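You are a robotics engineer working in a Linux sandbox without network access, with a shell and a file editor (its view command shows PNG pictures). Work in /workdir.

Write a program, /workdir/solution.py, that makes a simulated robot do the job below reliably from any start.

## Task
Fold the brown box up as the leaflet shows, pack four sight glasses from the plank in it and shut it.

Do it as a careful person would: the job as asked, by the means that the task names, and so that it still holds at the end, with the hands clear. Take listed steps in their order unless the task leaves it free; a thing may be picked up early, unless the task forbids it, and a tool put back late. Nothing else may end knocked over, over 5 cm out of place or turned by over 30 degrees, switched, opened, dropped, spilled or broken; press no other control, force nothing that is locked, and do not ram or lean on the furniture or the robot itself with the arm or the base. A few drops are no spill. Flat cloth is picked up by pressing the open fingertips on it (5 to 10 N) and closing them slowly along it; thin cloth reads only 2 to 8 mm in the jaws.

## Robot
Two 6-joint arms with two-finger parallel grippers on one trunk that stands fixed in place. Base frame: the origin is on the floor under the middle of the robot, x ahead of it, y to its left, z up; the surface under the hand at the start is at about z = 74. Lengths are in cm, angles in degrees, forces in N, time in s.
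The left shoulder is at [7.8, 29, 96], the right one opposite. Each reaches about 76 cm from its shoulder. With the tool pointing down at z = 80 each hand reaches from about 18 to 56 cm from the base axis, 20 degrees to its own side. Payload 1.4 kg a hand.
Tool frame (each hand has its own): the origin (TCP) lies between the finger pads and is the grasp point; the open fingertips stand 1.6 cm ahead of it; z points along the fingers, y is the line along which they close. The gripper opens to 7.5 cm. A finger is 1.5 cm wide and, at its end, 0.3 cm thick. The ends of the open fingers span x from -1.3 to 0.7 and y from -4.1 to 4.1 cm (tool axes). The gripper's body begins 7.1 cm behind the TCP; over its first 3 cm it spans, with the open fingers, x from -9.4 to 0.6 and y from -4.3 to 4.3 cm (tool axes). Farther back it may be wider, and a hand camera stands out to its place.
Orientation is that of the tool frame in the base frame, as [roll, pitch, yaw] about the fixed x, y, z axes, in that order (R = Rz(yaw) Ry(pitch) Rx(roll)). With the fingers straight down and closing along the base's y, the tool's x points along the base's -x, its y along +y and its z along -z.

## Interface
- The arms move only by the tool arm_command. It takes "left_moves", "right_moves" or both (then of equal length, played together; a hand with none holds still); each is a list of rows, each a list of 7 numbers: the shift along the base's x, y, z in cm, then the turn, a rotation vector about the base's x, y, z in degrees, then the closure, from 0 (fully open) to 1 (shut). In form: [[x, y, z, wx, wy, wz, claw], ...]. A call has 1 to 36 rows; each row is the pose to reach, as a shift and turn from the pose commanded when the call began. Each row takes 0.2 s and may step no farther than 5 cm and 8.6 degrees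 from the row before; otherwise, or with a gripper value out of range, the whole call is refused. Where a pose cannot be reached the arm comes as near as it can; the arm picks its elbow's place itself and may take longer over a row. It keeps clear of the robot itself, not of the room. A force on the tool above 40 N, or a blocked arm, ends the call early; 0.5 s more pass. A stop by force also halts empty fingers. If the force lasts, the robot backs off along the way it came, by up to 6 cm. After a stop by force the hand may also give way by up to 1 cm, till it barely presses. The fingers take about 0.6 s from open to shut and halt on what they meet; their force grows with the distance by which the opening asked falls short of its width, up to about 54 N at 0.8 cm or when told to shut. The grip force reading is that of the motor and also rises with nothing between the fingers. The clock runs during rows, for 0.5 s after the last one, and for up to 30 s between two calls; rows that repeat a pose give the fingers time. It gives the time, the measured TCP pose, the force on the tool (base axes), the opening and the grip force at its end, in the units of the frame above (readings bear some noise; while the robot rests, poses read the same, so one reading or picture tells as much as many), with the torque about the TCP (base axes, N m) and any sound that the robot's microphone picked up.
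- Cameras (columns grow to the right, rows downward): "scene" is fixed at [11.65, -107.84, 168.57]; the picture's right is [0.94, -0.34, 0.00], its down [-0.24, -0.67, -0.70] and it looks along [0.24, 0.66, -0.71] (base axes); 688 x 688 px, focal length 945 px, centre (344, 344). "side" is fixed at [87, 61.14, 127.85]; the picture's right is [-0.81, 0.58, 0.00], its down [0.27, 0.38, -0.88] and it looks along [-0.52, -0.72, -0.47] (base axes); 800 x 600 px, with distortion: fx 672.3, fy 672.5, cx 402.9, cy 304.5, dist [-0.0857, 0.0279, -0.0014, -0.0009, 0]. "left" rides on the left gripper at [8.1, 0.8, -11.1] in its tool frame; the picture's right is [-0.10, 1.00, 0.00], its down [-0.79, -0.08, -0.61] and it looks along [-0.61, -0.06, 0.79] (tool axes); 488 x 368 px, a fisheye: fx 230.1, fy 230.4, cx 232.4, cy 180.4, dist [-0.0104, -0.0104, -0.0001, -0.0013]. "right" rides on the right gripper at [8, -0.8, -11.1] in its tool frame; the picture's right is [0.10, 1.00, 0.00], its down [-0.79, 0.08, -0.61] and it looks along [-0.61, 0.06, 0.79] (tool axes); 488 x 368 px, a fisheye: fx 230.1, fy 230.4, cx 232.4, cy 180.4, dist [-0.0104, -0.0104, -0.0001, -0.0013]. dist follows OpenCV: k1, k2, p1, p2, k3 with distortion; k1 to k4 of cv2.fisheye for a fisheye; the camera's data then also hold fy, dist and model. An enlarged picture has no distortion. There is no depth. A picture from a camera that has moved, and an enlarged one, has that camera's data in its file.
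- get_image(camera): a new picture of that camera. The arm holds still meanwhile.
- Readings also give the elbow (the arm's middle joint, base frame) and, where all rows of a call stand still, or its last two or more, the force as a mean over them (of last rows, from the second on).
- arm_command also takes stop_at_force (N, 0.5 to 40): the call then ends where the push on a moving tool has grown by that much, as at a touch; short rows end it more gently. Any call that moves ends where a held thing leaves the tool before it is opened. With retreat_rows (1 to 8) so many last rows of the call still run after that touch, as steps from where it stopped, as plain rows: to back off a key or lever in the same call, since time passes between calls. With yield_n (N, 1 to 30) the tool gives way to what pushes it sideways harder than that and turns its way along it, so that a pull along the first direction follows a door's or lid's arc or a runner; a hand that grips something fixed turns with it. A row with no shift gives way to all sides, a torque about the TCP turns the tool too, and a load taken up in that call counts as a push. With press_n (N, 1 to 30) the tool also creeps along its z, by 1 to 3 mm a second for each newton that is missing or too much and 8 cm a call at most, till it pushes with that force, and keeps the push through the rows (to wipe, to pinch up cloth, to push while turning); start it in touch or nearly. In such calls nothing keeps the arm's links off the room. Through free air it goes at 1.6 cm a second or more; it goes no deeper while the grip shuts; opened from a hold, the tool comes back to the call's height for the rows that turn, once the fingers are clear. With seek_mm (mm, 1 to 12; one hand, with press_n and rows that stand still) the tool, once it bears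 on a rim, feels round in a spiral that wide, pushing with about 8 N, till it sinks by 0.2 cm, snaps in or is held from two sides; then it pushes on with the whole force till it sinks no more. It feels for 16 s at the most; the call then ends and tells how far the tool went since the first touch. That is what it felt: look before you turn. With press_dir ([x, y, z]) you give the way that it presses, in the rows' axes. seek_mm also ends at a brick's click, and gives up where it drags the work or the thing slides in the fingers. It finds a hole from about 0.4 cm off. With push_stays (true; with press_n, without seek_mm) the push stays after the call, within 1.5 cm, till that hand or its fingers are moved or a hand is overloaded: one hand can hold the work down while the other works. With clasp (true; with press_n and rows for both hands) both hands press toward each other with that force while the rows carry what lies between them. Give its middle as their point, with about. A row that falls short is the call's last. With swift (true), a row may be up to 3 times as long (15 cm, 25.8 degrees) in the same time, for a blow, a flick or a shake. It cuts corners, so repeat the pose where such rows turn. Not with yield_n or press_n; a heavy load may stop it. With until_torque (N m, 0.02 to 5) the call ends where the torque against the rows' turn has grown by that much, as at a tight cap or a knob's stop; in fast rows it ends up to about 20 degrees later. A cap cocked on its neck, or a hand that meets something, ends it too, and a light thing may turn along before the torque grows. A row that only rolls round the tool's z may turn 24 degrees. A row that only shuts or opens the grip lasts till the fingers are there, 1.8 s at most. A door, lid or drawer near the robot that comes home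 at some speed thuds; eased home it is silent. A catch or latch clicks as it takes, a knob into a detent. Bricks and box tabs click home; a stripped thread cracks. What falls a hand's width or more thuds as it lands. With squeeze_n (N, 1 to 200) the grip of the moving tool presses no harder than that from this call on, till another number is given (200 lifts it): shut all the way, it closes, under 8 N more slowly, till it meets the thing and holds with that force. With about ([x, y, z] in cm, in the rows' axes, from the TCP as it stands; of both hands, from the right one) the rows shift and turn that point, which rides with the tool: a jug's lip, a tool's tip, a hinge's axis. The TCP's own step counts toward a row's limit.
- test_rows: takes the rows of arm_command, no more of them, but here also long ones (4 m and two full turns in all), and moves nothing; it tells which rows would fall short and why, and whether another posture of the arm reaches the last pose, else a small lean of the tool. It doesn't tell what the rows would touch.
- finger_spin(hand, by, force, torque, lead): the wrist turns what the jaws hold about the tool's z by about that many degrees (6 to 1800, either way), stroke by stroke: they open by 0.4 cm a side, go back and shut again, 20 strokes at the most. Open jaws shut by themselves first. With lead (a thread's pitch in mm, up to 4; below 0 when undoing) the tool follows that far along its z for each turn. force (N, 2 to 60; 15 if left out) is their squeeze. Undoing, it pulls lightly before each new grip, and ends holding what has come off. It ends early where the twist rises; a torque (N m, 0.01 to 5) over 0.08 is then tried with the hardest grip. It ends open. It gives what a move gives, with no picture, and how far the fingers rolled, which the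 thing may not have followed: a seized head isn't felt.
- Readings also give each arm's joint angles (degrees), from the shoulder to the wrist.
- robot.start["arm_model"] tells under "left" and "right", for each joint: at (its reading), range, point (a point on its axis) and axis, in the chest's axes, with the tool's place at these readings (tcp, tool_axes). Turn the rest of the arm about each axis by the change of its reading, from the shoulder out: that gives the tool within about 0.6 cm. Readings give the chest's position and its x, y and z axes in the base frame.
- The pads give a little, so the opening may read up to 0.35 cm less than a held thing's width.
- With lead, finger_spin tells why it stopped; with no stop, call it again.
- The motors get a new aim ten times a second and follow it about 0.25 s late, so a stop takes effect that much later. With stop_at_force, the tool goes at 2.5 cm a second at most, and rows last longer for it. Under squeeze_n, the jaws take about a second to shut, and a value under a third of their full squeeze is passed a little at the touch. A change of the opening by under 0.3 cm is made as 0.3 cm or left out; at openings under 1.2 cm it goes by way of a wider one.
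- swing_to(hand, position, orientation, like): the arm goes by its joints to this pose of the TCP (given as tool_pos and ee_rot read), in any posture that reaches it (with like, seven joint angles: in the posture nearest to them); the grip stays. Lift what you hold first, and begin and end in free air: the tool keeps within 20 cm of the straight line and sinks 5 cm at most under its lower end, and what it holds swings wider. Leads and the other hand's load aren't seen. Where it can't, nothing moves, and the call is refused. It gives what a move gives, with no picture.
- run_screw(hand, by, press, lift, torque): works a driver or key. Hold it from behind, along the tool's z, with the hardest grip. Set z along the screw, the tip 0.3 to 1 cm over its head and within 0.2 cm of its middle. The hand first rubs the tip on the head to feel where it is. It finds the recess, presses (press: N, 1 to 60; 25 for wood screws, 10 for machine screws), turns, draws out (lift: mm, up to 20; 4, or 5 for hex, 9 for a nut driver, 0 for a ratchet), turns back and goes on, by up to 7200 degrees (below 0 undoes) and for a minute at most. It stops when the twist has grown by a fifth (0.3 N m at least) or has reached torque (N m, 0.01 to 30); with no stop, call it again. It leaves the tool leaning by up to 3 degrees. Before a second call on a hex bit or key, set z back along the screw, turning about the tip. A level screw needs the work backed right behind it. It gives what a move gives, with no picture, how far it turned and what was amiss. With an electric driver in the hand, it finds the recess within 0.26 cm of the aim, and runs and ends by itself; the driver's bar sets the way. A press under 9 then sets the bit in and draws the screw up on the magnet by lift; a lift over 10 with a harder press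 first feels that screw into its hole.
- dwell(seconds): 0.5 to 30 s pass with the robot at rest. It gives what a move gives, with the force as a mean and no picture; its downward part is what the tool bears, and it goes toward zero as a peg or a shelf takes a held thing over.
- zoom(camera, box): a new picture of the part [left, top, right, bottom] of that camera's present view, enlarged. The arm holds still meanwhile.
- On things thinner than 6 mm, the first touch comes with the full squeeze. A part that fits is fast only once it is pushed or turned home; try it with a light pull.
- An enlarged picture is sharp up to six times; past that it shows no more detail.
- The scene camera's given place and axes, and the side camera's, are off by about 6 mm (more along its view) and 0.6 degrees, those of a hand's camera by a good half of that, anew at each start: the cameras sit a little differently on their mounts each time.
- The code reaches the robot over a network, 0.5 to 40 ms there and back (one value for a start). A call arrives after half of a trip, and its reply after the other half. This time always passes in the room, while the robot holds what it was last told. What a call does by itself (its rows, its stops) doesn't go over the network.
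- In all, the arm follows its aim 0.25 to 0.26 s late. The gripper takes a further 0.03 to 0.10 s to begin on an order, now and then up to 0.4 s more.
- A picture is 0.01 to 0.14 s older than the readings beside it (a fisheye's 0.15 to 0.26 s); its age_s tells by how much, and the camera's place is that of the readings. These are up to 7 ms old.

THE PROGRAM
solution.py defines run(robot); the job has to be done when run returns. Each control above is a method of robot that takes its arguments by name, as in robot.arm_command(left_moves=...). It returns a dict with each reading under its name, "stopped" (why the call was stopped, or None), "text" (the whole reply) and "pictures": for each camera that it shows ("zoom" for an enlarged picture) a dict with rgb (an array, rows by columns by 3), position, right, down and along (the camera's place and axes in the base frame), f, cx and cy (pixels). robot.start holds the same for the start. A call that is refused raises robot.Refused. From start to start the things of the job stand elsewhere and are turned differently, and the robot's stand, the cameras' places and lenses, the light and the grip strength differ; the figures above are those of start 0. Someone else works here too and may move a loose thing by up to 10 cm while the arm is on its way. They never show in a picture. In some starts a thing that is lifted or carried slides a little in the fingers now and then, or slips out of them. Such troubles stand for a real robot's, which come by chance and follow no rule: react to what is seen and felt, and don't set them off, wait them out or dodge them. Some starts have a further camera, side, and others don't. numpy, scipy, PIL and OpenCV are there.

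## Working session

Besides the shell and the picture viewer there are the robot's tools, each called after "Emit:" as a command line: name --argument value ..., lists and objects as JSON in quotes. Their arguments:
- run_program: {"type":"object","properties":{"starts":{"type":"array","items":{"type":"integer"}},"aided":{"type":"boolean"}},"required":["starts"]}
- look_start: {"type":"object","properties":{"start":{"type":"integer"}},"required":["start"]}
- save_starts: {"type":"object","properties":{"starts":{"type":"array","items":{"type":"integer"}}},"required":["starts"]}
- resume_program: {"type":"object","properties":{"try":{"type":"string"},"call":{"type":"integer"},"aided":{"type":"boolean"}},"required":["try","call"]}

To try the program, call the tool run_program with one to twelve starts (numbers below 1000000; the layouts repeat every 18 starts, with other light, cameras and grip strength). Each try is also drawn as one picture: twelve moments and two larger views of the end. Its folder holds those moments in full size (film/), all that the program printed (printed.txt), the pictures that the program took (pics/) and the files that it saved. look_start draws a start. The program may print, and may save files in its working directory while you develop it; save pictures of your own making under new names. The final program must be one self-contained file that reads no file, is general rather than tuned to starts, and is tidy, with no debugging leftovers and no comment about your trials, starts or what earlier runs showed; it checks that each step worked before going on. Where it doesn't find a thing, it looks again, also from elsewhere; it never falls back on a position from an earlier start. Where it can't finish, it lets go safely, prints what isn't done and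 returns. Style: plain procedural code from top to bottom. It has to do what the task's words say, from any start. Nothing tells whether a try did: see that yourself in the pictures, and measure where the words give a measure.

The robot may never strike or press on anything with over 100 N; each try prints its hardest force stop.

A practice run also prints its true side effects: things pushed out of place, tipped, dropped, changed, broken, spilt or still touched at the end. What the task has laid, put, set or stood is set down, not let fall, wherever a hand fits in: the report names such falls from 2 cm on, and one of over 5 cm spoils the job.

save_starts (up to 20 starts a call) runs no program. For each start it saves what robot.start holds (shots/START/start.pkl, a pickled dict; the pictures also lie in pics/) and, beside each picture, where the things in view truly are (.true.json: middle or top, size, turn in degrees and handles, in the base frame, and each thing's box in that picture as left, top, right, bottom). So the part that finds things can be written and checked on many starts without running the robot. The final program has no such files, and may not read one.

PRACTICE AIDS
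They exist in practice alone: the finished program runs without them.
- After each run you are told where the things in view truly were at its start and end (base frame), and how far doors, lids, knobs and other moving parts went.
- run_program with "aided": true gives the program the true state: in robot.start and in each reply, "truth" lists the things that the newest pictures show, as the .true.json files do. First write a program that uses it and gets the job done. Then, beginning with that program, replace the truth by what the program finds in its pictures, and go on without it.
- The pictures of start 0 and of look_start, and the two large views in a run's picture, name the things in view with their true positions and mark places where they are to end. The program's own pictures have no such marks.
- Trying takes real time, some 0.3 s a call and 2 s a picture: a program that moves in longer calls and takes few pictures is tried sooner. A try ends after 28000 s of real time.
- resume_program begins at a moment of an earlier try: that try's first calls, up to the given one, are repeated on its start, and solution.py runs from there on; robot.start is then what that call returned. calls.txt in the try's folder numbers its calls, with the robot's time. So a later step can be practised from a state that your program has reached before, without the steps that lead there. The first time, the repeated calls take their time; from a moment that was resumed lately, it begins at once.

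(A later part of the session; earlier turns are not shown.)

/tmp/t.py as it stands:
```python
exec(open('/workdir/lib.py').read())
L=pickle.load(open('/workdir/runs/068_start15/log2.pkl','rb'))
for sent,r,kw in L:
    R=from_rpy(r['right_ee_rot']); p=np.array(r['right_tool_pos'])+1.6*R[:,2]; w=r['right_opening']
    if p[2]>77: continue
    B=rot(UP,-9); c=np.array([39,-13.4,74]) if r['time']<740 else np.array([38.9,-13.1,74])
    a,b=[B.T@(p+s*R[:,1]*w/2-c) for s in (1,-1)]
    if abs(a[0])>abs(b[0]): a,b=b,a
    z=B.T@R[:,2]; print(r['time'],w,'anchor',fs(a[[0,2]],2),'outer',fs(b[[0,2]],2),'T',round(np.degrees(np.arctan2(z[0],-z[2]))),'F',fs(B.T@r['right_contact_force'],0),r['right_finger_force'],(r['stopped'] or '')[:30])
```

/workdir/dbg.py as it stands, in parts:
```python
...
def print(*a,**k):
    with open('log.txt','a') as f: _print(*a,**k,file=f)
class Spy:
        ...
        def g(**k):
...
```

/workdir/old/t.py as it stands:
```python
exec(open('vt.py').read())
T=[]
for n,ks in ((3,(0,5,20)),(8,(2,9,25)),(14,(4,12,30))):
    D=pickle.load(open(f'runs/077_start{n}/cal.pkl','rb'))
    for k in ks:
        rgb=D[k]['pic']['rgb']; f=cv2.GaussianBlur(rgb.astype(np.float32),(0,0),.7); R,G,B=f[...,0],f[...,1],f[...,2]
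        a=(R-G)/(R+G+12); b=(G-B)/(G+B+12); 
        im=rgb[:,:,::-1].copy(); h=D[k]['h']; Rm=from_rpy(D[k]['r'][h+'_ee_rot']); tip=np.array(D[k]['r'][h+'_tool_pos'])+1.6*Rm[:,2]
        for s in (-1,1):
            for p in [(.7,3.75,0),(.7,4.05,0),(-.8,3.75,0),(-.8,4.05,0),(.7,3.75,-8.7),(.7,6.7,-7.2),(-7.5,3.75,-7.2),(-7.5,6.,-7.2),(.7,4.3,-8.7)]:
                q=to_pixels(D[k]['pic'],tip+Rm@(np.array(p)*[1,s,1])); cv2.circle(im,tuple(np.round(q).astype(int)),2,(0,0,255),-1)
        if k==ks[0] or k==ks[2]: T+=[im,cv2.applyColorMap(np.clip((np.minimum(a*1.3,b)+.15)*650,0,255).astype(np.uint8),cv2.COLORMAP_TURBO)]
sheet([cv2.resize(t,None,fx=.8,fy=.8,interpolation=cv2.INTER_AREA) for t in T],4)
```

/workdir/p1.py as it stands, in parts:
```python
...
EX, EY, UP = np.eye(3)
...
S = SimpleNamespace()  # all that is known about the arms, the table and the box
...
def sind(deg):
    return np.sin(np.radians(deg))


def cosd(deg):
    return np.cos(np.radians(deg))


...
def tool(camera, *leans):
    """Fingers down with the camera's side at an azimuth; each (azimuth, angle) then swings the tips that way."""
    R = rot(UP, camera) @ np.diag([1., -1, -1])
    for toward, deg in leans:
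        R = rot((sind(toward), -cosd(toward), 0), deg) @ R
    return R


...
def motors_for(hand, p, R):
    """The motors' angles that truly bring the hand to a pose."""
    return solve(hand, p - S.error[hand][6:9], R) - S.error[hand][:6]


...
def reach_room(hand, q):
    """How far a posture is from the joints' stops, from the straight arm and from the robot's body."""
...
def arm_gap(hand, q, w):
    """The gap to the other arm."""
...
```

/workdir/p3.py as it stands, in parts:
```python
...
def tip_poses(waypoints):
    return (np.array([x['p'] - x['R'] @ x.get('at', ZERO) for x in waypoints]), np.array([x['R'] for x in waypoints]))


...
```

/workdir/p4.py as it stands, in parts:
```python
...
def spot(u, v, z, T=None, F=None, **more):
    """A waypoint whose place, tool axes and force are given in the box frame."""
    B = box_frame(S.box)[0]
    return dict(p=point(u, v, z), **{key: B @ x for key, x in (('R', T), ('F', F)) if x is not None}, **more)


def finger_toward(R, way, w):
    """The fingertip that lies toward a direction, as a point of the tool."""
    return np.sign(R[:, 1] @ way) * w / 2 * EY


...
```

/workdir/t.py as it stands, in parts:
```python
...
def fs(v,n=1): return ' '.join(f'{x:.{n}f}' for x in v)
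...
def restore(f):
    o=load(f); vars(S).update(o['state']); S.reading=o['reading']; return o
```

```bash
cd /workdir && for s in 5 12; do echo "## $s"; sed -n '/-- raise_side/,$p' runs/099_start$s/log.txt | grep -v "see approach" | head -28 | cut -c1-170; done; echo; sed -n '/-- raise_side/,/-- turn/p' runs/099_start10/log.txt | grep -v "see approach" | cut -c1-170
```

```text
## 5
-- raise_side_walls done #470 t569 cpu 25
  pinch l -8.43 5.87 1.27 |e -0.1 -0.1 -0.1 |r -0 -0 -1 |F -2 0 1 | 0.2 51.5
  ear r 7.90 6.15 1.12 |e 2.4 0.8 -0.2 |r 2 -5 -0 |F 4 3 -2 | 3.59 0.3
== bent #483 t600 box 38.4 -15.4 -31 tilt 2 F 87 Ffe 9
  ear r 7.01 -4.52 2.01 |e 1.6 0.9 0.7 |r 3 -3 0 |F -3 -2 0 | 3.59 0.1
== bent #490 t617 box 39.9 -14.6 -28 (e -0.55 0.36 0.7) F 77 Fbe 168
  ear r -6.31 -4.99 1.96 |e -0.9 0.4 0.7 |r 1 2 0 |F 2 -1 1 | 3.59 0.0
== bent #495 t627 box 40.3 -14.8 -28 (e -0.95 0.56 0.7) Fbe 85 Nbe 158
  pinch r -8.39 -5.14 1.22 |e -0.1 -0.1 -0.2 |r -0 -0 0 |F 1 -0 -0 | 0.2 51.5
  ear l -5.88 5.40 1.20 |e -0.4 0.0 -0.1 |r 0 2 0 |F 1 1 1 | 3.59 0.0
== bent #514 t665 box 40.3 -15.0 -29 (e -0.90 0.83 1.8) Nfe 148
== see take_stock:827 #523 t681 box 40.3 -14.9 -29 (e -1.00 0.64 1.2) Nfe 75(83)
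== stock #523 t681 box 40.3 -14.9 -29 (e -1.00 0.64 1.2)
Trouble: an ear has not gone in
['turn_ears_in:1269']
== trouble #524 t681 box 40.3 -14.9 -29 (e -1.00 0.64 1.2)
== see take_stock:827 #533 t691 box 40.3 -14.9 -29 (e -1.06 0.62 1.3)
== stock #533 t691 box 40.3 -14.9 -29 (e -1.06 0.62 1.3)
  pinch l -8.10 5.92 1.37 |e 0.2 -0.1 -0.0 |r -0 -0 0 |F 0 -0 0 | 0.2 50.7
  ear r 7.33 7.34 2.17 |e 1.9 2.0 0.9 |r 5 -5 1 |F 3 7 -2 | 3.63 1.5
== bent #548 t720 box 37.7 -17.1 -37 tilt 4 F 92 Ffe 57 Nfe -0
== see take_stock:827 #557 t736 box 39.6 -15.2 -29 (e -0.79 0.62 0.7) Nfe 27(76)
== stock #557 t736 box 39.6 -15.2 -29 (e -0.79 0.62 0.7)
Trouble: an ear has not gone in
['turn_ears_in:1269']
== trouble #558 t736 box 39.6 -15.2 -29 (e -0.79 0.62 0.7)
== see take_stock:827 #567 t747 box 39.6 -15.2 -29 (e -0.83 0.51 0.6)
== stock #567 t747 box 39.6 -15.2 -29 (e -0.83 0.51 0.6) Nfe 27(36)
## 12
-- raise_side_walls done #781 t938 cpu 44
  pinch r -8.37 -2.04 1.35 |e 0.1 -0.0 -0.0 |r -0 0 -0 |F -1 -0 3 | 0.22 50.0
== see shift_box:1109 #797 t958 box 39.1 -21.1 -2 (e 0.06 -0.79 -0.8) N 78(81) Fbe -0(7)
  pinch l -8.33 6.01 1.26 |e 0.1 0.0 -0.1 |r -0 -0 -0 |F -2 1 0 | 0.22 50.5
  ear r 7.43 5.71 1.45 |e 2.0 0.3 0.1 |r 1 -5 1 |F -1 0 1 | 3.61 0.8
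== bent #811 t989 box 37.3 -22.5 -6 tilt 2 F 92 N 86 Ffe 11
  ear r 6.76 -5.17 1.54 |e 1.3 0.2 0.2 |r 1 -4 1 |F -3 -0 2 | 3.61 0.0
== bent #818 t1006 box 38.3 -21.2 -3 (e 0.87 -0.46 0.2) F 77 Fbe 169
  ear r -6.20 -5.43 1.17 |e -0.7 -0.0 -0.1 |r 0 2 -0 |F 3 -3 1 | 3.59 0.0
== bent #823 t1016 box 39.2 -20.9 -2 (e -0.03 -0.76 -0.8) Fbe 86 Nbe 166
  pinch r -8.31 -4.92 1.33 |e 0.2 0.1 -0.1 |r 0 -0 0 |F 2 -1 -0 | 0.22 50.2
  ear l -6.68 5.26 1.36 |e -1.2 -0.1 0.1 |r -1 2 -1 |F -3 3 1 | 3.61 0.1
== bent #841 t1052 box 38.9 -21.2 -2 (e 0.19 -0.73 -0.2) N 84 Nfe 157
== see take_stock:827 #850 t1068 box 38.9 -21.2 -2 (e -0.17 -0.71 -0.1) N 78(81) Nfe 80(83)
== stock #850 t1068 box 38.9 -21.2 -2 (e -0.17 -0.71 -0.1)
Trouble: an ear has not gone in
['turn_ears_in:1269']
== trouble #851 t1068 box 38.9 -21.2 -2 (e -0.17 -0.71 -0.1)
== see take_stock:827 #860 t1078 box 38.9 -21.2 -2 (e -0.13 -0.66 -0.2)
== stock #860 t1078 box 38.9 -21.2 -2 (e -0.13 -0.66 -0.2) Fbe 86(76)
  pinch l -8.19 6.01 1.44 |e 0.3 0.0 0.0 |r -0 -1 0 |F -1 0 -0 | 0.22 48.1
  ear r 7.18 6.72 1.75 |e 1.7 1.3 0.4 |r 3 -4 1 |F -3 6 0 | 3.63 2.6
== bent #878 t1109 box 37.1 -24.6 -11 tilt 5 F 87 N 80 Ffe 64 Nfe 1
== see take_stock:827 #887 t1123 box 38.6 -21.6 -3 (e -0.01 -0.82 -0.0) N 78(81) Nfe 28(80) Fbe 85(76)
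== stock #887 t1123 box 38.6 -21.6 -3 (e -0.01 -0.82 -0.0)
Trouble: an ear has not gone in
['turn_ears_in:1269']
== trouble #888 t1123 box 38.6 -21.6 -3 (e -0.01 -0.82 -0.0)

-- raise_side_walls done #506 t620 cpu 27
  pinch l -8.30 5.94 1.25 |e -0.0 -0.1 -0.1 |r -0 -0 -0 |F 1 -1 1 | 0.21 53.0
   SHORT right hand out of reach, approached as far as the arm can row 13 (row 13: the arm would meet the other arm; short by 2.3 cm and 3.0 degrees) succeeds:1736 turn_e
  ear r 6.38 4.98 1.23 |e 0.9 -0.4 -0.1 |r -1 -2 0 |F -2 -1 1 | 3.57 0.0
== bent #519 t649 box 37.8 -20.1 -7 (e 0.14 1.08 2.0) F 75 Ffe 164
  ear r 6.86 -5.16 1.46 |e 1.4 0.2 0.2 |r 1 -3 1 |F -2 -0 1 | 3.57 0.0
== bent #524 t664 box 38.1 -19.8 -6 (e -0.16 0.78 1.0) Ffe 83 Fbe 167
  ear r -6.80 -4.93 1.47 |e -1.3 0.5 0.2 |r 1 3 0 |F 3 -2 -1 | 3.55 0.2
== bent #529 t675 box 38.2 -19.8 -6 (e -0.26 0.78 1.0) Fbe 85 Nbe 161
  pinch r -8.20 -4.90 1.36 |e 0.1 0.1 -0.0 |r 0 -0 0 |F 0 -0 1 | 0.21 53.1
  ear l -6.44 5.24 1.31 |e -1.0 -0.1 0.0 |r -1 2 -1 |F -1 3 2 | 3.59 0.1
== bent #546 t708 box 38.3 -19.7 -6 (e -0.75 0.57 0.8) Nfe 172
== see take_stock:827 #555 t723 box 38.3 -19.7 -6 (e -0.76 0.74 1.1) Nfe 89(83)
== stock #555 t723 box 38.3 -19.7 -6 (e -0.76 0.74 1.1)
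-- turn_ears_in done #555 t723 cpu 7
```

```bash
cd /workdir && diff <(sed -n '/^def sweep_ear/,/^def roll_front/p' old/v11/p5.py) <(sed -n '/^def sweep_ear/,/^def roll_front/p' p5.py); for d in runs/098_start{0,1,3,4}; do echo "## $d"; sed -n '/-- raise_side/,/-- turn/p' $d/log.txt | grep -v "see approach" | cut -c1-170; done
```

```text
1,3c1,3
< def sweep_ear(hand, s, end):
<     """Swing an ear in with the pad of an open finger; s tells the side wall, end is 1 at the front, -1 at the back."""
<     camera, w = (270 if hand == 'right' else 90), 3.6
---
> def sweep_ear(hand, name):
>     """Swing an ear in with the pad of an open finger, which lifts it a little where it has to pass onto the base."""
>     (s, end), camera, w = EARS[name], (270 if hand == 'right' else 90), 3.6
5c5
<     def waypoint(T, angle, z=1.3, off=0):
---
>     def waypoint(T, angle, up=0, off=0):
9,10c9,10
<         return spot(s * 8.55 + u, end * 8.33 + v, z, T, np.interp(angle, (0, 15, 155), (0, 1.5, 4)) * normal,
<                     w=w, at=finger_toward(T, s * EX, w))
---
>         z, push = np.interp(angle, (45, 105, 150), (1.2, 2, 1.3)), np.interp(angle, (0, 15, 155), (0, 1.5, 4))
>         return spot(s * 8.55 + u, end * 8.33 + v, z + up, T, push * normal, w=w, at=finger_toward(T, s * EX, w))
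13,16c13,17
<     T = choose(hand, lambda T: [waypoint(T, angle) for angle in (0, 75, 150)],
<                [tool(camera - yaw, (camera + 180, lean), (90 + 90 * s, 8)) for yaw in (0, 10, 20) for lean in leans])
<     hover(hand, waypoint(T, 0, 7, 1.5))
<     move(hand, waypoint(T, 0, 1.3, 1.8), *(waypoint(T, angle) for angle in range(0, 151, 15)), step=1)
---
>     T = choose(hand, lambda T: [waypoint(T, angle, up) for angle in (0, 75, 150) for up in (0, 5.7)],
>                [tool(camera - yaw, (camera + 180, lean), (90 + 90 * s, side))
>                 for side, yaw, lean in product((8, -4), (0, 10, 20), leans)])
>     hover(hand, waypoint(T, 0, 5.7, 1.5))
>     move(hand, waypoint(T, 0, 0, 1.8), *(waypoint(T, angle) for angle in range(0, 151, 15)), step=1)
18,19c19,20
<     move(hand, waypoint(T, 110), waypoint(T, 95, 7.5), step=2)
<     S.box[f"{SIDES[s]} {'front' if end > 0 else 'back'} ear"] = 83.
---
>     move(hand, waypoint(T, 110), waypoint(T, 95, 5.7), step=2)
>     S.box[name] = 83.
23,227c24,43
<     shift_box(max(38, S.edge + 9), -17, -3)
<     stand_by('right')
<     pinch_side('left', -1, 6)
<     for s, end in ((1, 1), (1, -1), (-1, -1)):
<         sweep_ear('right', s, end)
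<     let_go('left')
<     stand_by('left')
<     pinch_side('right', 1, -4)
<     sweep_ear('left', -1, 1)
<     stand_by('left')
<     let_go('right')
<     see()
< 
< 
< def fold_front():
<     """Tip the box back, get a finger under the inner wall, and roll it up, over and down between the side walls."""
<     hand, u = 'left', -4
< 
<     def waypoint(v, z, lean=45, w=0., Fv=0, Fz=0):
<         return spot(u, v, z, tool(180, (0, 34), (270, lean)), (0, Fv, Fz), w=w, at=-w / 2 * EY)
< 
<     def arc(angle, push):
<         return dict(waypoint(8.65 + 7 * cosd(angle), 7 * sind(angle), 45, 0, push * sind(angle), -push * cosd(angle)), n=3)
< 
<     pinch_side('right', 1, -4, 91)
<     flat = dict(S.box)
<     up = carried('right', [tipped_back(flat, 18)])
<     down = [dict(carried('right', [tipped_back(flat, angle)])[-1], n=3) for angle in (12, 6, 0)]
<     hover(hand, waypoint(21.5, 10))
<     move('right', *up, turn=3)
<     move(hand, waypoint(20.5, 3.9))
<     trim(hand)
<     move(hand, waypoint(15, 3.5), step=1)
<     peek('under')  # dev
<     move_hands({hand: [arc(angle, 2) for angle in (34, 44, 54)], 'right': down})
<     move(hand, *(arc(angle, 3) for angle in (66, 78, 90)), step=.8)
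<     peek('90'), show('', hand)  # dev
<     move(hand, waypoint(6.9, 7.6, 38, 4.4, 3, 2), waypoint(5.5, 6.5, 30, 5.2, 2, 3), step=.6, turn=4)
<     peek('over'), show('', hand)  # dev
<     for way in ((5, 4.9, 22, 5.1, 1, 5), (5, 3.4, 12, 4.3, 1, 5), (5.5, 2.1, 3, 3.4, 1, 5), (6.3, 1.4, 0, 2.4, 1, 4)):
<         move(hand, waypoint(*way), step=.6, turn=4)
<         peek(str(way[:2])), show('', hand)  # dev
<     move(hand, spot(u, 8.3, 1.4, F=ZERO, w=0., at=ZERO, n=5), dict(n=3), squeeze_n=200)
<     peek('shut'), show('', hand)  # dev
<     let_go('right')
<     S.box.update({name: 90. for name in PANELS if name.endswith('front ear')}, front=90., top=75., inner=105.,
<                  far=88., near=88.)
< 
< 
< def click_tabs():
<     """Press the front wall's ridge down while the left hand squeezes the inner wall's tabs into their slots."""
<     S.heard = ''
<     stand_by('right')
<     move('left', *carried('left', [free_place(max(38, S.edge + 10), -14, -5)]), step=1.5, turn=4)
<     trim('left')
<     see()
<     T = choose('right', lambda T: [spot(6.5, 7.9, z, T, w=0) for z in (4.3, 7)],
<                [tool(270, (90, lean), (180, side)) for side, lean in product((10, 18), (2, 10, 18, 26))])
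<     hover('right', spot(6.5, 7.9, 7, T, w=0.))
<     move('right', spot(6.5, 7.9, 5.4))
<     touch_down('right', point(0, 0, 4.8)[2])
<     press('right', 19)
<     for squeeze in (15, 40, 40):
<         move('left', dict(w=1.6, n=3))
<         move('left', dict(w=0., n=6), squeeze_n=squeeze)
<         peek(f'sq {squeeze}'), show('', 'right')  # dev
<         if S.heard.count('click') >= 2 and squeeze > 15:
<             break
<     lift('right')
<     stand_by('right')
<     let_go('left')
<     if S.heard.count('click') < 2:
<         raise Trouble('the tabs of the inner wall have not clicked home')
<     S.box.update(top=88., inner=92.)
< 
< 
< # ------------------------------------------------------------------------------------- the lid's wings and its tuck
< 
< FLAPS = {  # where the fingertips take a flap in the flat drawing, how far it is rolled, the tool's camera and heading
<     'far wing': (10, -25.35, 120, ((180, 90), (165, 75))),
<     'near wing': (-10, -25.35, 120, ((0, 90), (345, 75), (155, 65), (140, 50))),
<     'tuck': (0, -30.85, 112, ((145, 55), (135, 45)))}
< PROPPED = dict(x=1, y=1, z=.7, psi=3, pitch=3, roll=3, back=3, lid=2)
< 
< 
< def propped(stance):
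<     """The box frame for a stance: the place x, y, z of the front wall's foot, then psi and pitch."""
<     B = rot(UP, stance[..., 3]) @ rot(EX, -stance[..., 4])
<     return B, stance[..., :3] + TABLE * UP - 8.8 * B[..., 1]
< 
< 
< def at_flap(name, T, angle, back=0, **more):
<     """A waypoint that takes a flap by its faces, or stands back from that."""
<     R, t = panel_frames(dict(S.box, **{name: angle}))[name]
<     return dict(p=t + R @ ([*FLAPS[name][:2], CARD / 2] - back * T[:, 2]), R=R @ T, **more)
< 
< 
< def best_stance(name):
<     """The stance of the tray in the left hand, and the right tool's turn, that leave most room to roll a flap."""
<     (B0, origin0), most = box_frame(S.box), FLAPS[name][2]
<     card = (in_room(S.box, RIM[::12], RIM_PANEL[::12]) - origin0) @ B0
< 
<     def merit(stances, T):
<         B, origin = propped(stances)
<         rooms = []
<         for hand, waypoints in (('left', [S.aim['left']]), ('right', [at_flap(name, T, *x) for x in (
<                 (0, 5.5), (0, 0), (most / 2, 0), (.75 * most, 0), (most, 0), (60, 5.5))])):
<             p, R = tip_poses(waypoints)
<             q = motors_for(hand, origin[:, None] + (p - origin0) @ B0 @ np.swapaxes(B, 1, 2), B[:, None] @ B0.T @ R)
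<             rooms.append(reach_room(hand, q).min(1))
<             if hand == 'left':
<                 body = balls(hand, q[:, 0], 1)[:, 16:, 2] - BALL_RADIUS[16:]
<                 rooms.append(3 * (body.min(1) - TABLE - 2.5))
<         points = origin[:, None] + card @ np.swapaxes(B, 1, 2)
<         beside = np.where(points[..., 2] < TABLE + 4, clearance(points), S.edge + 38 - points[..., 0])
<         rooms += [4 * (beside.min(1) - .5), 1.5 * shelf_gap(points).min(1)]
<         return np.min(rooms, 0)
< 
<     chance, found = np.random.default_rng(0), []
<     for (camera, heading), z in product(FLAPS[name][3], (.3, 5.5)):
<         T = tool(camera, (heading, 90))
<         low, high = np.array([(34, -20, z, -65, 22), (54, 2 + z, z, 10, 55)])
<         stances = chance.uniform(low, high, (500, 5))
<         for scatter in (.08, .04, .02):
<             best = stances[np.argsort(-merit(stances, T))[:8]]
<             stances = np.clip(best + scatter * (high - low) * chance.normal(size=(20, 8, 5)), low, high).reshape(-1, 5)
<         room = merit(best[:1], T)[0]
<         found.append((min(room, 4.5) - z / 2.5 + room / 50, best[0], T, room))
<     print(name, max(found, key=lambda f: f[0])[3].round(1), max(found, key=lambda f: f[0])[1].round(0), max(found, key=lambda f: f[0])[2][:, 0].round(1))  # dev
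<     return max(found, key=lambda f: f[0])[1:3]
< 
< 
< def take_stance(stance):
<     """Move the tray in the left hand to a stance, with the lid well off the table on the way."""
<     now = np.array([*point(0, 8.8, -0) - TABLE * UP, S.box['psi'], S.box['pitch']])
<     up, over = now.copy(), stance.copy()
<     up[2] = over[2] = max(now[2], stance[2], .6)
<     up[4], over[4] = max(now[4], 22), max(stance[4], 22)
<     move('left', *carried('left', [frame_numbers(*propped(x)) for x in (up, over, stance)]), step=2.5, turn=6)
<     trim('left')
< 
< 
< def crease_flap(name):
<     """Take a flap of the raised lid by its faces and roll it about its crease."""
<     hand, most = 'right', FLAPS[name][2]
<     stance, T = best_stance(name)
<     take_stance(stance)
<     watch(hand, at_flap(name, T, 0)['p'], range(180, 300, 20), (35, 50, 20), (22, 28))
<     see(PROPPED, cameras=(*HANDS, 'scene'))
<     hover(hand, at_flap(name, T, 0, 5.5, w=7.))
<     move(hand, at_flap(name, T, 0), step=1.5)
<     trim(hand)
<     move(hand, dict(w=0., n=7), squeeze_n=25)
<     show(name, hand)  # dev
<     move(hand, *(at_flap(name, T, angle) for angle in np.linspace(0, most, 9)[1:]), turn=6)
<     peek('rolled')  # dev
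<     move(hand, *(at_flap(name, T, angle) for angle in (97, 79, 61)))
<     move(hand, dict(w=2.5, n=3), at_flap(name, T, 61, 5.5))
<     S.box[name] = 56.
<     park(hand)
< 
< 
< def crease_lid():
<     """The left hand props the tray on its front edge, lid up, where the right hand can roll the lid's flaps."""
<     place = free_place(max(38, S.edge + 11), -12, -8)
<     pinch_front('left')
<     park('right')
<     for name in FLAPS:
<         crease_flap(name)
<     foot = [place['x'], place['y'], 0] + 8.8 * rot(UP, place['psi'])[:, 1]
<     take_stance(np.array([*foot, place['psi'], 0]))
<     let_go('left')
<     S.box.update(z=0., pitch=0., roll=0., back=0., lid=0.)
<     stand_by('left')
< 
< 
< def flatten_wing(s):
<     """Press a creased wing over flat on the lid, so that it springs back no farther than upright."""
<     hand, name, newtons = 'right', SIDES[s] + ' wing', 22
<     stand_over(s, -22, spread={name: 10})
<     way = rolled(s, 10, OPEN)
<     land(hand, point(s * 3.3, -22, CARD), way['R'], way['at'], 5)
<     press(hand, newtons)
<     for push, part in ((3, ((6.4, 19), (5.3, 30))), (0, ((4.1, 36), (3.2, 36))), (0, ((2.6, 31), (2.1, 19), (2, 5)))):
<         F = keep_pressing(hand, newtons) + vector(s * push, 0, 0)
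<         if not move(hand, *(rolled(s, roll, w, w=w, F=F, n=2) for w, roll in part), squeeze_n=30):
<             break
<     wait(1.5)
<     peek('held')  # dev
<     move(hand, rolled(s, 30, 3, w=3., F=8 * UP, n=2), rolled(s, 30, OPEN, w=OPEN, n=4),
<          dict(p=S.aim[hand]['p'] + 7 * UP, F=ZERO), squeeze_n=200)
<     S.box[name] = 95.
< 
< 
< def bend_back_wall():
<     """Tip the tray back over its back wall, which stays raised a little afterwards."""
<     pinch_front('right')
<     flat = dict(S.box)
<     move('right', *carried('right', [tipped_back(flat, angle) for angle in (27, 54, 80)]), turn=6)
<     peek('pitched')  # dev
<     move('right', *carried('right', [tipped_back(flat, angle) for angle in (54, 27, 0)]), turn=7)
<     let_go('right')
<     S.box['back'] = 24.
<     stand_by('right')
<     see(dict(back=10, lid=4))
---
>     """One hand holds the near wall while the other swings in the ears that are still out."""
>     out = [name for name in EARS if S.box[name] < 66]
>     if not out or S.box['front'] > 40:
>         return
>     shift_box(max(39.5, S.edge + 9), -17, -3)
>     for hand, v in (('right', 6), ('left', -5)):
>         mine = [name for name in out if (name == 'near front ear') == (hand == 'left')]
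>         if mine:
>             stand_by(hand)
>             pinch_side(OTHER[hand], -1, v)
>             for name in mine:
>                 sweep_ear(hand, name)
>             stand_by(hand)
>             let_go(OTHER[hand])
>     take_stock(*EARS)
>     if min(S.box[name] for name in EARS) < 66:
>         raise Trouble('an ear has not gone in')
> 
> 
> def roll_front():
## runs/098_start0
-- raise_side_walls() done #528 t574 cpu 30
  pinch l -8.05 5.88 1.44 |e 0.3 -0.1 0.0 |r -1 -0 0 |F -3 2 0 | 0.22 54.3
  ear r 6.92 5.64 1.46 |e 1.5 0.3 0.2 |r -0 -3 0 |F 0 1 -1 | 3.59 0.0
== bent #544 t604 box 38.0 -19.2 -16 tilt 1 F 72 Ffe 162
  ear r 6.95 -4.88 1.97 |e 1.5 0.5 0.7 |r 1 -3 0 |F -0 -0 1 | 3.59 0.2
== bent #550 t620 box 38.4 -18.6 -14 (e 0.17 0.95 -0.6) F 76 Ffe 82 Fbe 163
  ear r -6.05 -5.32 1.57 |e -0.6 0.1 0.3 |r 0 0 0 |F 4 -3 0 | 3.56 0.1
== bent #555 t631 box 39.0 -18.4 -14 (e -0.43 0.75 -0.6) Fbe 83 Nbe 166
  pinch r 8.41 -3.96 1.51 |e -0.1 0.0 0.1 |r -0 0 -0 |F 1 0 0 | 0.22 53.6
  ear l -6.92 5.13 1.04 |e -1.5 -0.2 -0.3 |r -0 3 -0 |F -1 1 1 | 3.61 0.1
== bent #573 t662 box 39.1 -18.6 -13 (e -0.19 1.21 -0.3) F 85 N 76 Nfe 165
== see turn_ears_in:1219 #580 t672 box 39.1 -18.6 -14 (e -0.12 0.97 0.7) F 82(80) N 75(88) Nfe 84(83)
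-- turn_ears_in() done #580 t672 cpu 4
## runs/098_start1
## runs/098_start3
-- raise_side_walls() done #520 t576 cpu 30
  pinch l -8.49 5.70 1.50 |e 0.2 -0.3 0.1 |r -1 -1 -0 |F -1 1 2 | 0.2 55.7
  ear r 6.92 6.63 1.28 |e 1.5 1.2 -0.0 |r 3 -3 0 |F -4 4 0 | 3.6 3.0
== bent #533 t610 box 38.0 -22.0 -17 tilt 4 F 89 N 80 Ffe 82
  ear r 7.18 -5.05 1.57 |e 1.7 0.3 0.3 |r 1 -4 0 |F -3 -1 1 | 3.56 0.0
== bent #539 t625 box 39.2 -19.0 -8 (e 0.07 0.58 -1.4) F 77 N 85 Ffe 44 Fbe 163
  ear r -6.57 -5.32 1.23 |e -1.1 0.1 -0.1 |r 0 3 -0 |F 2 -2 -2 | 3.56 0.0
== bent #546 t637 box 39.1 -19.1 -9 (e 0.17 0.68 -0.4) Fbe 83 Nbe 165
  pinch r 8.77 -3.97 1.56 |e 0.2 0.0 0.2 |r 0 -0 -0 |F 2 0 -0 | 0.22 44.3
  ear l -6.45 5.43 1.25 |e -1.0 0.0 -0.1 |r -1 3 -1 |F -2 3 2 | 3.58 0.1
== bent #564 t668 box 40.0 -19.4 -9 (e -0.62 0.90 0.1) F 86 N 66 Nfe 159
== see turn_ears_in:1219 #571 t678 box 40.0 -19.4 -9 (e -0.32 0.84 0.3) N 65(75) Ffe 44(83) Nfe 80(83)
-- turn_ears_in() done #571 t678 cpu 4
## runs/098_start4
-- raise_side_walls() done #602 t679 cpu 34
  pinch l -8.37 6.05 1.36 |e 0.2 0.0 -0.0 |r 0 -0 -0 |F -2 3 3 | 0.22 56.0
  ear r 6.83 5.36 1.44 |e 1.4 -0.0 0.1 |r -0 -3 1 |F -3 -1 1 | 3.62 0.2
== bent #620 t716 box 38.6 -25.5 -7 (e 0.13 0.61 1.7) F 69 N 84 Ffe 161
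  ear r 6.53 -5.08 1.43 |e 1.1 0.3 0.1 |r 1 -3 0 |F -3 0 1 | 3.62 0.1
== bent #626 t733 box 38.7 -25.4 -6 (e 0.03 0.51 0.7) F 74 Ffe 82 Fbe 164
  ear r -6.54 -5.25 1.40 |e -1.1 0.1 0.1 |r 1 3 -0 |F 3 -2 -2 | 3.62 0.1
== bent #632 t745 box 38.9 -25.2 -6 (e -0.17 0.31 0.7) Fbe 83 Nbe 155
  pinch r 8.24 -4.10 1.39 |e -0.3 -0.1 -0.0 |r -0 1 -0 |F -1 1 3 | 0.22 51.0
  ear l -6.44 5.09 1.57 |e -1.0 -0.3 0.3 |r -1 2 -1 |F -3 4 2 | 3.59 0.0
== bent #648 t774 box 38.6 -25.2 -6 (e -0.27 0.28 0.6) F 84 Nfe 153
== see turn_ears_in:1219 #655 t784 box 38.6 -25.2 -6 (e -0.49 0.29 0.6) F 80(79) N 70(77) Nfe 77(83)
-- turn_ears_in() done #655 t784 cpu 5
```

```bash
cd /workdir && ls runs/099_start12/pics | awk -F_ '$1>=0' | grep -v json | tr '\n' ' ' | cut -c1-2000; echo; sed -n '797,812p' runs/099_start12/trace.txt | cut -c1-230
```

```text
000_left.png 000_right.png 000_scene.png 000_side.png 002_scene.png 007_right.png 011_right.png 015_right.png 019_right.png 023_right.png 026_right.png 032_left.png 036_left.png 040_left.png 044_left.png 048_left.png 052_left.png 056_scene.png 064_left.png 065_right.png 1007_left.png 1008_right.png 1015_left.png 1016_right.png 1025_side.png 1033_left.png 1034_right.png 1035_side.png 1040_side.png 104_left.png 105_right.png 110_left.png 111_right.png 129_left.png 130_right.png 135_left.png 136_right.png 159_side.png 166_left.png 167_right.png 173_left.png 174_right.png 198_side.png 203_left.png 204_right.png 210_left.png 211_right.png 239_side.png 245_left.png 246_right.png 249_left.png 250_right.png 268_left.png 269_right.png 273_left.png 274_right.png 301_side.png 307_left.png 308_right.png 312_left.png 313_right.png 337_side.png 343_left.png 344_right.png 348_left.png 349_right.png 359_left.png 360_right.png 364_left.png 365_right.png 398_left.png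 399_right.png 404_left.png 405_right.png 426_side.png 434_left.png 435_right.png 439_left.png 440_right.png 474_left.png 475_right.png 480_left.png 481_right.png 509_side.png 515_left.png 516_right.png 520_left.png 521_right.png 540_left.png 541_right.png 547_left.png 548_right.png 579_side.png 584_left.png 585_right.png 589_left.png 590_right.png 613_side.png 618_left.png 619_right.png 624_left.png 625_right.png 640_left.png 641_right.png 645_left.png 646_right.png 673_side.png 678_left.png 679_right.png 682_left.png 683_right.png 697_left.png 698_right.png 704_left.png 705_right.png 729_side.png 735_left.png 736_right.png 740_left.png 741_right.png 756_left.png 757_right.png 761_left.png 762_right.png 791_side.png 796_left.png 797_right.png 801_left.png 802_right.png 829_side.png 835_left.png 836_right.png 841_left.png 842_right.png 851_left.png 852_right.png 857_left.png 858_right.png 867_side.png 874_side.png 879_side.png 888_left.png 889_right.png 898_side.png 906_left.png 907_right.png 908_side.png 916_left.png 917

797 get_image succeeds:1736 turn_ears_in:1257 shift_box:1109 see:1809 see:684 look:1804 look:535 
798 arm_command succeeds:1736 turn_ears_in:1261 stand_by:819 watch:811 go:771 l 32.8 7.5 97.2 F 1 -0 -0 w 7.5 g 0.0 | r 25.4 -37.8 97.6 F -0 1 -0 w 7.5 g 0.0
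799 arm_command succeeds:1736 turn_ears_in:1262 pinch_side:1036 pinch:1016 approach:1005 hover:777 go:771 l 31.0 -12.7 82.8 F -3 3 -1 w 4.51 g 0.1 | r 25.4 -37.8 97.7 F -1 1 -1 w 7.5 g 0.0
800 arm_command succeeds:1736 turn_ears_in:1262 pinch_side:1036 pinch:1016 approach:1005 hover:779 trim:327 l 31.1 -12.8 82.8 F -3 3 0 w 4.51 g 0.0 | r 25.4 -37.8 97.7 F -0 1 -1 w 7.5 g 0.1
801 dwell succeeds:1736 turn_ears_in:1262 pinch_side:1036 pinch:1016 approach:1006 see:1809 see:684 look:1804 look:534 wait:312 l 31.1 -12.8 82.8 F -1 2 0 w 4.51 g 0.0 | r 25.4 -37.8 97.7 F -0 0 -0 w 7.5 g 0.2
802 get_image succeeds:1736 turn_ears_in:1262 pinch_side:1036 pinch:1016 approach:1006 see:1809 see:684 look:1804 look:535 
803 get_image succeeds:1736 turn_ears_in:1262 pinch_side:1036 pinch:1016 approach:1006 see:1809 see:684 look:1804 look:535 
804 arm_command succeeds:1736 turn_ears_in:1262 pinch_side:1036 pinch:1017 l 31.3 -12.7 76.1 F -0 1 1 w 4.51 g 0.1 | r 25.4 -37.8 97.7 F 0 0 1 w 7.5 g 0.0
805 arm_command succeeds:1736 turn_ears_in:1262 pinch_side:1036 pinch:1018 trim:327 l 31.2 -12.6 76.0 F 1 -1 0 w 4.51 g 0.1 | r 25.4 -37.8 97.7 F -1 0 0 w 7.5 g 0.0
806 arm_command succeeds:1736 turn_ears_in:1262 pinch_side:1036 pinch:1019 l 31.3 -12.5 76.0 F -2 2 0 w 0.22 g 50.5 | r 25.4 -37.8 97.7 F 1 0 0 w 7.5 g 0.1
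807 arm_command succeeds:1736 turn_ears_in:1264 sweep_ear:1245 hover:777 go:771 l 31.2 -12.6 76.0 F -1 2 0 w 0.22 g 51.4 | r 47.3 -9.7 83.1 F -3 -1 0 w 3.61 g 0.0
808 arm_command succeeds:1736 turn_ears_in:1264 sweep_ear:1245 hover:779 trim:327 l 31.2 -12.6 76.0 F -0 0 0 w 0.22 g 51.5 | r 47.6 -9.4 82.9 F -4 0 0 w 3.61 g 0.0
809 arm_command succeeds:1736 turn_ears_in:1264 sweep_ear:1245 hover:779 trim:327 l 31.2 -12.6 76.0 F -0 1 0 w 0.22 g 50.7 | r 47.4 -9.5 82.8 F 2 1 0 w 3.61 g 0.0
810 arm_command succeeds:1736 turn_ears_in:1264 sweep_ear:1246 l 30.5 -13.1 76.2 F -2 -1 -1 w 0.22 g 51.3 | r 44.5 -16.1 77.2 F -1 0 1 w 3.61 g 0.8
811 get_image succeeds:1736 turn_ears_in:1264 sweep_ear:1247 peek:1790 
812 arm_command succeeds:1736 turn_ears_in:1264 sweep_ear:1248 l 30.1 -12.7 76.0 F -3 0 4 w 0.22 g 51.3 | r 42.7 -13.4 82.7 F 4 -1 -0 w 3.63 g 1.6
```

```bash
cd /workdir && python3 -c "
import cv2,numpy as np
a=[cv2.imread('runs/099_start12/pics/'+f) for f in ('867_side.png','874_side.png')]
print(a[0].shape)
cv2.imwrite('view/a.png',np.hstack([cv2.resize(x[170:450,230:600],None,fx=1.7,fy=1.7,interpolation=cv2.INTER_CUBIC) for x in a]))
"
```

```text
(600, 800, 3)
```

View /workdir/view/a.png

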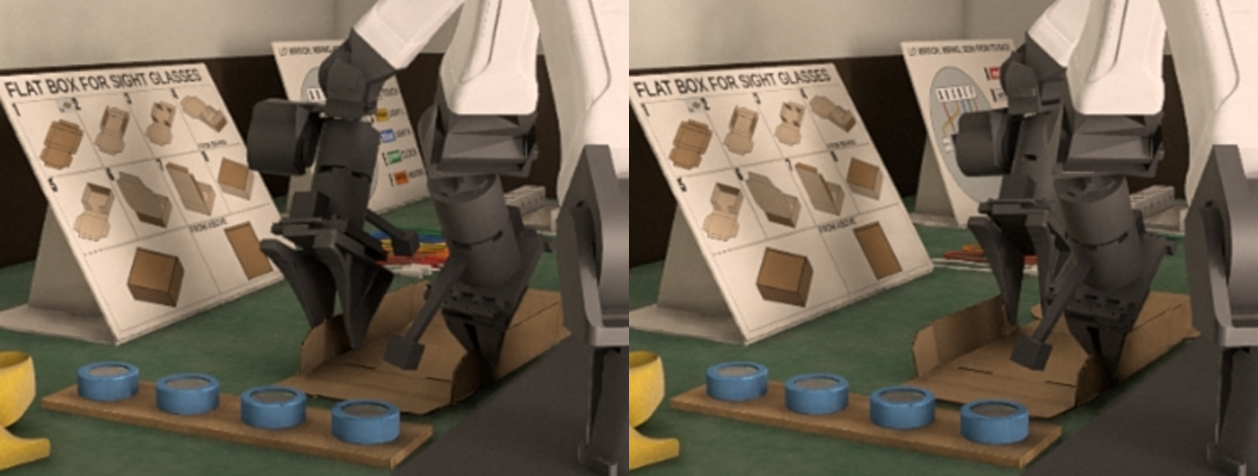

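```bash
cd /workdir && cat > x1.py <<'E'
exec(open('t.py').read())
import re
for run in sorted(glob.glob('runs/098_start*')+glob.glob('runs/099_start*')):
    tr=open(run+'/trace.txt').read().splitlines()
    i=next((k for k,l in enumerate(tr) if 'sweep_ear' in l),None)
    if i is None: continue
    call=int(tr[i].split()[0]); f=max(g for g in glob.glob(run+'/look*') if int(g[-8:-4])<call); o=restore(f)
    j=next(k for k,l in enumerate(tr) if 'sweep_ear' in l and 'peek' in l); c=int(tr[j].split()[0])
    calls=open(run+'/calls.txt').read().splitlines()
    log=[l for l in open(run+'/log.txt') if '== bent' in l][0]
    print(run[5:],'F',o['true'].get('far'),'fr',o['stale'].get('front'),fs([S.box[k] for k in('x','y','psi')]),'true',fs([o['stale'][k] for k in('x','y','psi')]),log.split('box')[1].strip())
    if '099' in run:
        w=3.6; s=1; end=1; camera=270; hand='right'
        def waypoint(T, angle, up=0, off=0):
            normal = np.array([s * cosd(angle), end * sind(angle), 0])
            behind = off + 1.2 * abs(sind(angle)) + .7 * max(0, -cosd(angle))
            u, v, _ = 4.1 * np.array([-s * sind(angle), end * cosd(angle), 0]) + behind * normal
            z, push = np.interp(angle, (45, 105, 150), (1.2, 2, 1.3)), np.interp(angle, (0, 15, 155), (0, 1.5, 4))
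            return spot(s * 8.55 + u, end * 8.33 + v, z + up, T, push * normal, w=w, at=finger_toward(T, s * EX, w))
        S.motors['left']=motors_for('left',S.aim['left']['p']-6.6*UP,S.aim['left']['R']); S.reading['left_opening']=.2
        for side in (8,-4):
            out=[]
            for yaw,lean in product((0,10,20),(8,18,28,0)):
                T=tool(camera - yaw, (camera + 180, lean), (90 + 90 * s, side))
                q=motors_for(hand,*tip_poses([waypoint(T, angle, up) for angle in (0, 75, 150) for up in (0, 5.7)]))
                out.append(f'{reach_room(hand,q).min():.1f}/{1.5*arm_gap(hand,q,w).min():.1f}')
            print('   ',side,*out)
E
python3 x1.py
```

```text
098_start0 F 82.2 fr 0.3 38.8 -17.7 -14.3 true 38.9 -18.6 -15.0 38.0 -19.2 -16 tilt 1 F 72 Ffe 162
098_start3 F 83.7 fr 0.2 39.1 -18.3 -9.0 true 39.5 -19.2 -10.0 38.0 -22.0 -17 tilt 4 F 89 N 80 Ffe 82
098_start4 F 79.6 fr 0.4 38.8 -24.9 -4.8 true 39.3 -25.1 -5.0 38.6 -25.5 -7 (e 0.13 0.61 1.7) F 69 N 84 Ffe 161
098_start6 F 79.1 fr 0.2 37.8 -16.6 -1.8 true 37.5 -16.2 -1.0 36.5 -16.9 -4 tilt 1 F 67 N 85 Ffe 170Traceback (most recent call last):
  File "/workdir/x1.py", line 8, in <module>
    j=next(k for k,l in enumerate(tr) if 'sweep_ear' in l and 'peek' in l); c=int(tr[j].split()[0])
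StopIteration
```

```bash
cd /workdir && sed -i "/j=next(k for k,l/d; s/log=\[l for l in open(run+'\/log.txt') if '== bent' in l\]\[0\]/log=([l for l in open(run+'\/log.txt') if '== bent' in l]+['box -'])[0]/" x1.py && python3 x1.py | tail -n +5
```

```text
098_start7 F 83.7 fr 0.2 37.6 -18.9 -3.5 true 37.2 -19.1 -3.0 -
098_start8 F 81.5 fr 0.1 40.1 -18.0 -4.3 true 39.9 -18.3 -4.0 38.9 -18.9 -5 tilt 1 F 69 N 85 Ffe 169
098_start9 F 85.2 fr 0.3 39.4 -21.9 0.3 true 38.8 -21.8 0.0 38.5 -22.0 0 (e 0.87 0.33 -0.1) F 75 Ffe 154
099_start10 F 85.8 fr 0.7 37.9 -18.9 -4.9 true 38.5 -19.6 -6.0 37.8 -20.1 -7 (e 0.14 1.08 2.0) F 75 Ffe 164
    8 8.5/6.5 13.1/6.4 16.6/6.0 3.2/2.2 6.7/5.9 11.7/6.7 15.5/6.9 -1.1/-0.0 4.7/4.3 10.3/6.5 14.3/7.0 -20.9/-2.5
    -4 16.3/2.5 19.7/0.9 20.5/1.2 13.0/2.7 15.2/3.3 18.7/2.0 20.6/2.1 11.6/3.5 14.0/3.7 17.7/3.1 20.7/3.1 10.3/4.0
099_start11 F 78.0 fr 0.2 37.7 -20.9 -4.2 true 37.3 -20.2 -3.0 37.5 -20.2 -3 (e 0.12 -0.76 -0.8) F 75 Ffe 154
    8 9.9/5.6 13.9/5.5 17.1/5.0 5.1/5.5 8.3/5.4 12.6/5.8 16.0/6.1 1.6/4.0 6.5/5.5 11.3/5.6 14.8/6.4 -3.2/1.8
    -4 17.4/2.7 19.8/1.0 19.7/1.2 14.4/2.8 16.3/3.1 19.5/2.1 19.6/2.1 13.1/3.2 15.2/3.1 18.5/3.3 19.7/3.2 11.9/3.3
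099_start12 F 84.1 fr 0.5 39.2 -21.9 -2.8 true 39.1 -21.1 -2.0 37.3 -22.5 -6 tilt 2 F 92 N 86 Ffe 11
    8 10.3/3.8 13.8/3.8 16.7/3.5 6.6/3.6 8.6/3.6 12.5/4.1 15.5/4.5 4.4/3.6 6.9/3.7 11.1/4.0 14.3/4.9 0.7/2.3
    -4 17.8/1.0 20.5/0.2 20.5/1.2 15.1/1.5 16.7/1.8 19.6/1.3 20.5/2.1 13.9/2.0 15.6/2.1 18.5/2.1 20.3/2.8 12.7/2.5
099_start13 F 75.7 fr 0.6 39.2 -20.8 -2.6 true 39.0 -20.1 -3.0 38.1 -20.6 -4 tilt 1 F 68 Ffe 170 Nfe -6
    8 7.1/7.2 11.6/7.1 15.0/6.7 -1.8/2.0 4.9/5.6 10.0/7.1 13.7/7.4 -16.6/-0.7 2.1/3.7 8.4/7.2 12.4/7.3 -27.1/-2.0
    -4 15.8/2.8 19.0/1.5 21.0/1.7 12.7/2.9 14.6/3.7 17.9/2.7 20.6/2.6 11.3/3.8 13.4/4.1 16.8/3.8 19.6/3.7 9.9/4.3
099_start5 F 83.9 fr 0.1 39.4 -14.3 -27.3 true 40.3 -14.8 -28.0 38.4 -15.4 -31 tilt 2 F 87 Ffe 9
    8 -32.3/1.3 6.7/0.9 13.8/0.4 -51.5/2.6 -38.0/1.6 4.8/1.8 12.6/1.9 -54.9/3.7 -42.2/1.5 2.7/2.3 11.5/3.0 -57.5/4.3
    -4 5.8/-2.0 13.4/-1.4 18.6/-1.2 -29.9/-0.9 3.8/-0.8 12.2/-0.4 17.7/-0.4 -35.8/0.2 1.6/0.5 11.2/0.6 16.9/0.6 -40.0/0.3
099_start7 F 79.9 fr 0.1 39.6 -19.1 -0.3 true 39.2 -18.9 0.0 39.0 -20.2 -3 tilt 2 F 72 Ffe 150
    8 -3.3/2.4 7.2/6.9 11.5/6.8 -32.4/-1.5 -22.6/-0.3 4.9/6.7 9.9/7.1 -38.7/-1.5 -31.1/-0.2 2.1/5.0 8.1/7.1 -43.6/-1.5
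    -4 12.6/2.6 16.2/1.6 19.0/1.7 9.0/2.7 11.2/3.4 15.0/2.8 17.9/2.6 7.1/3.5 9.7/3.8 13.7/3.6 16.8/3.7 5.0/4.1
```

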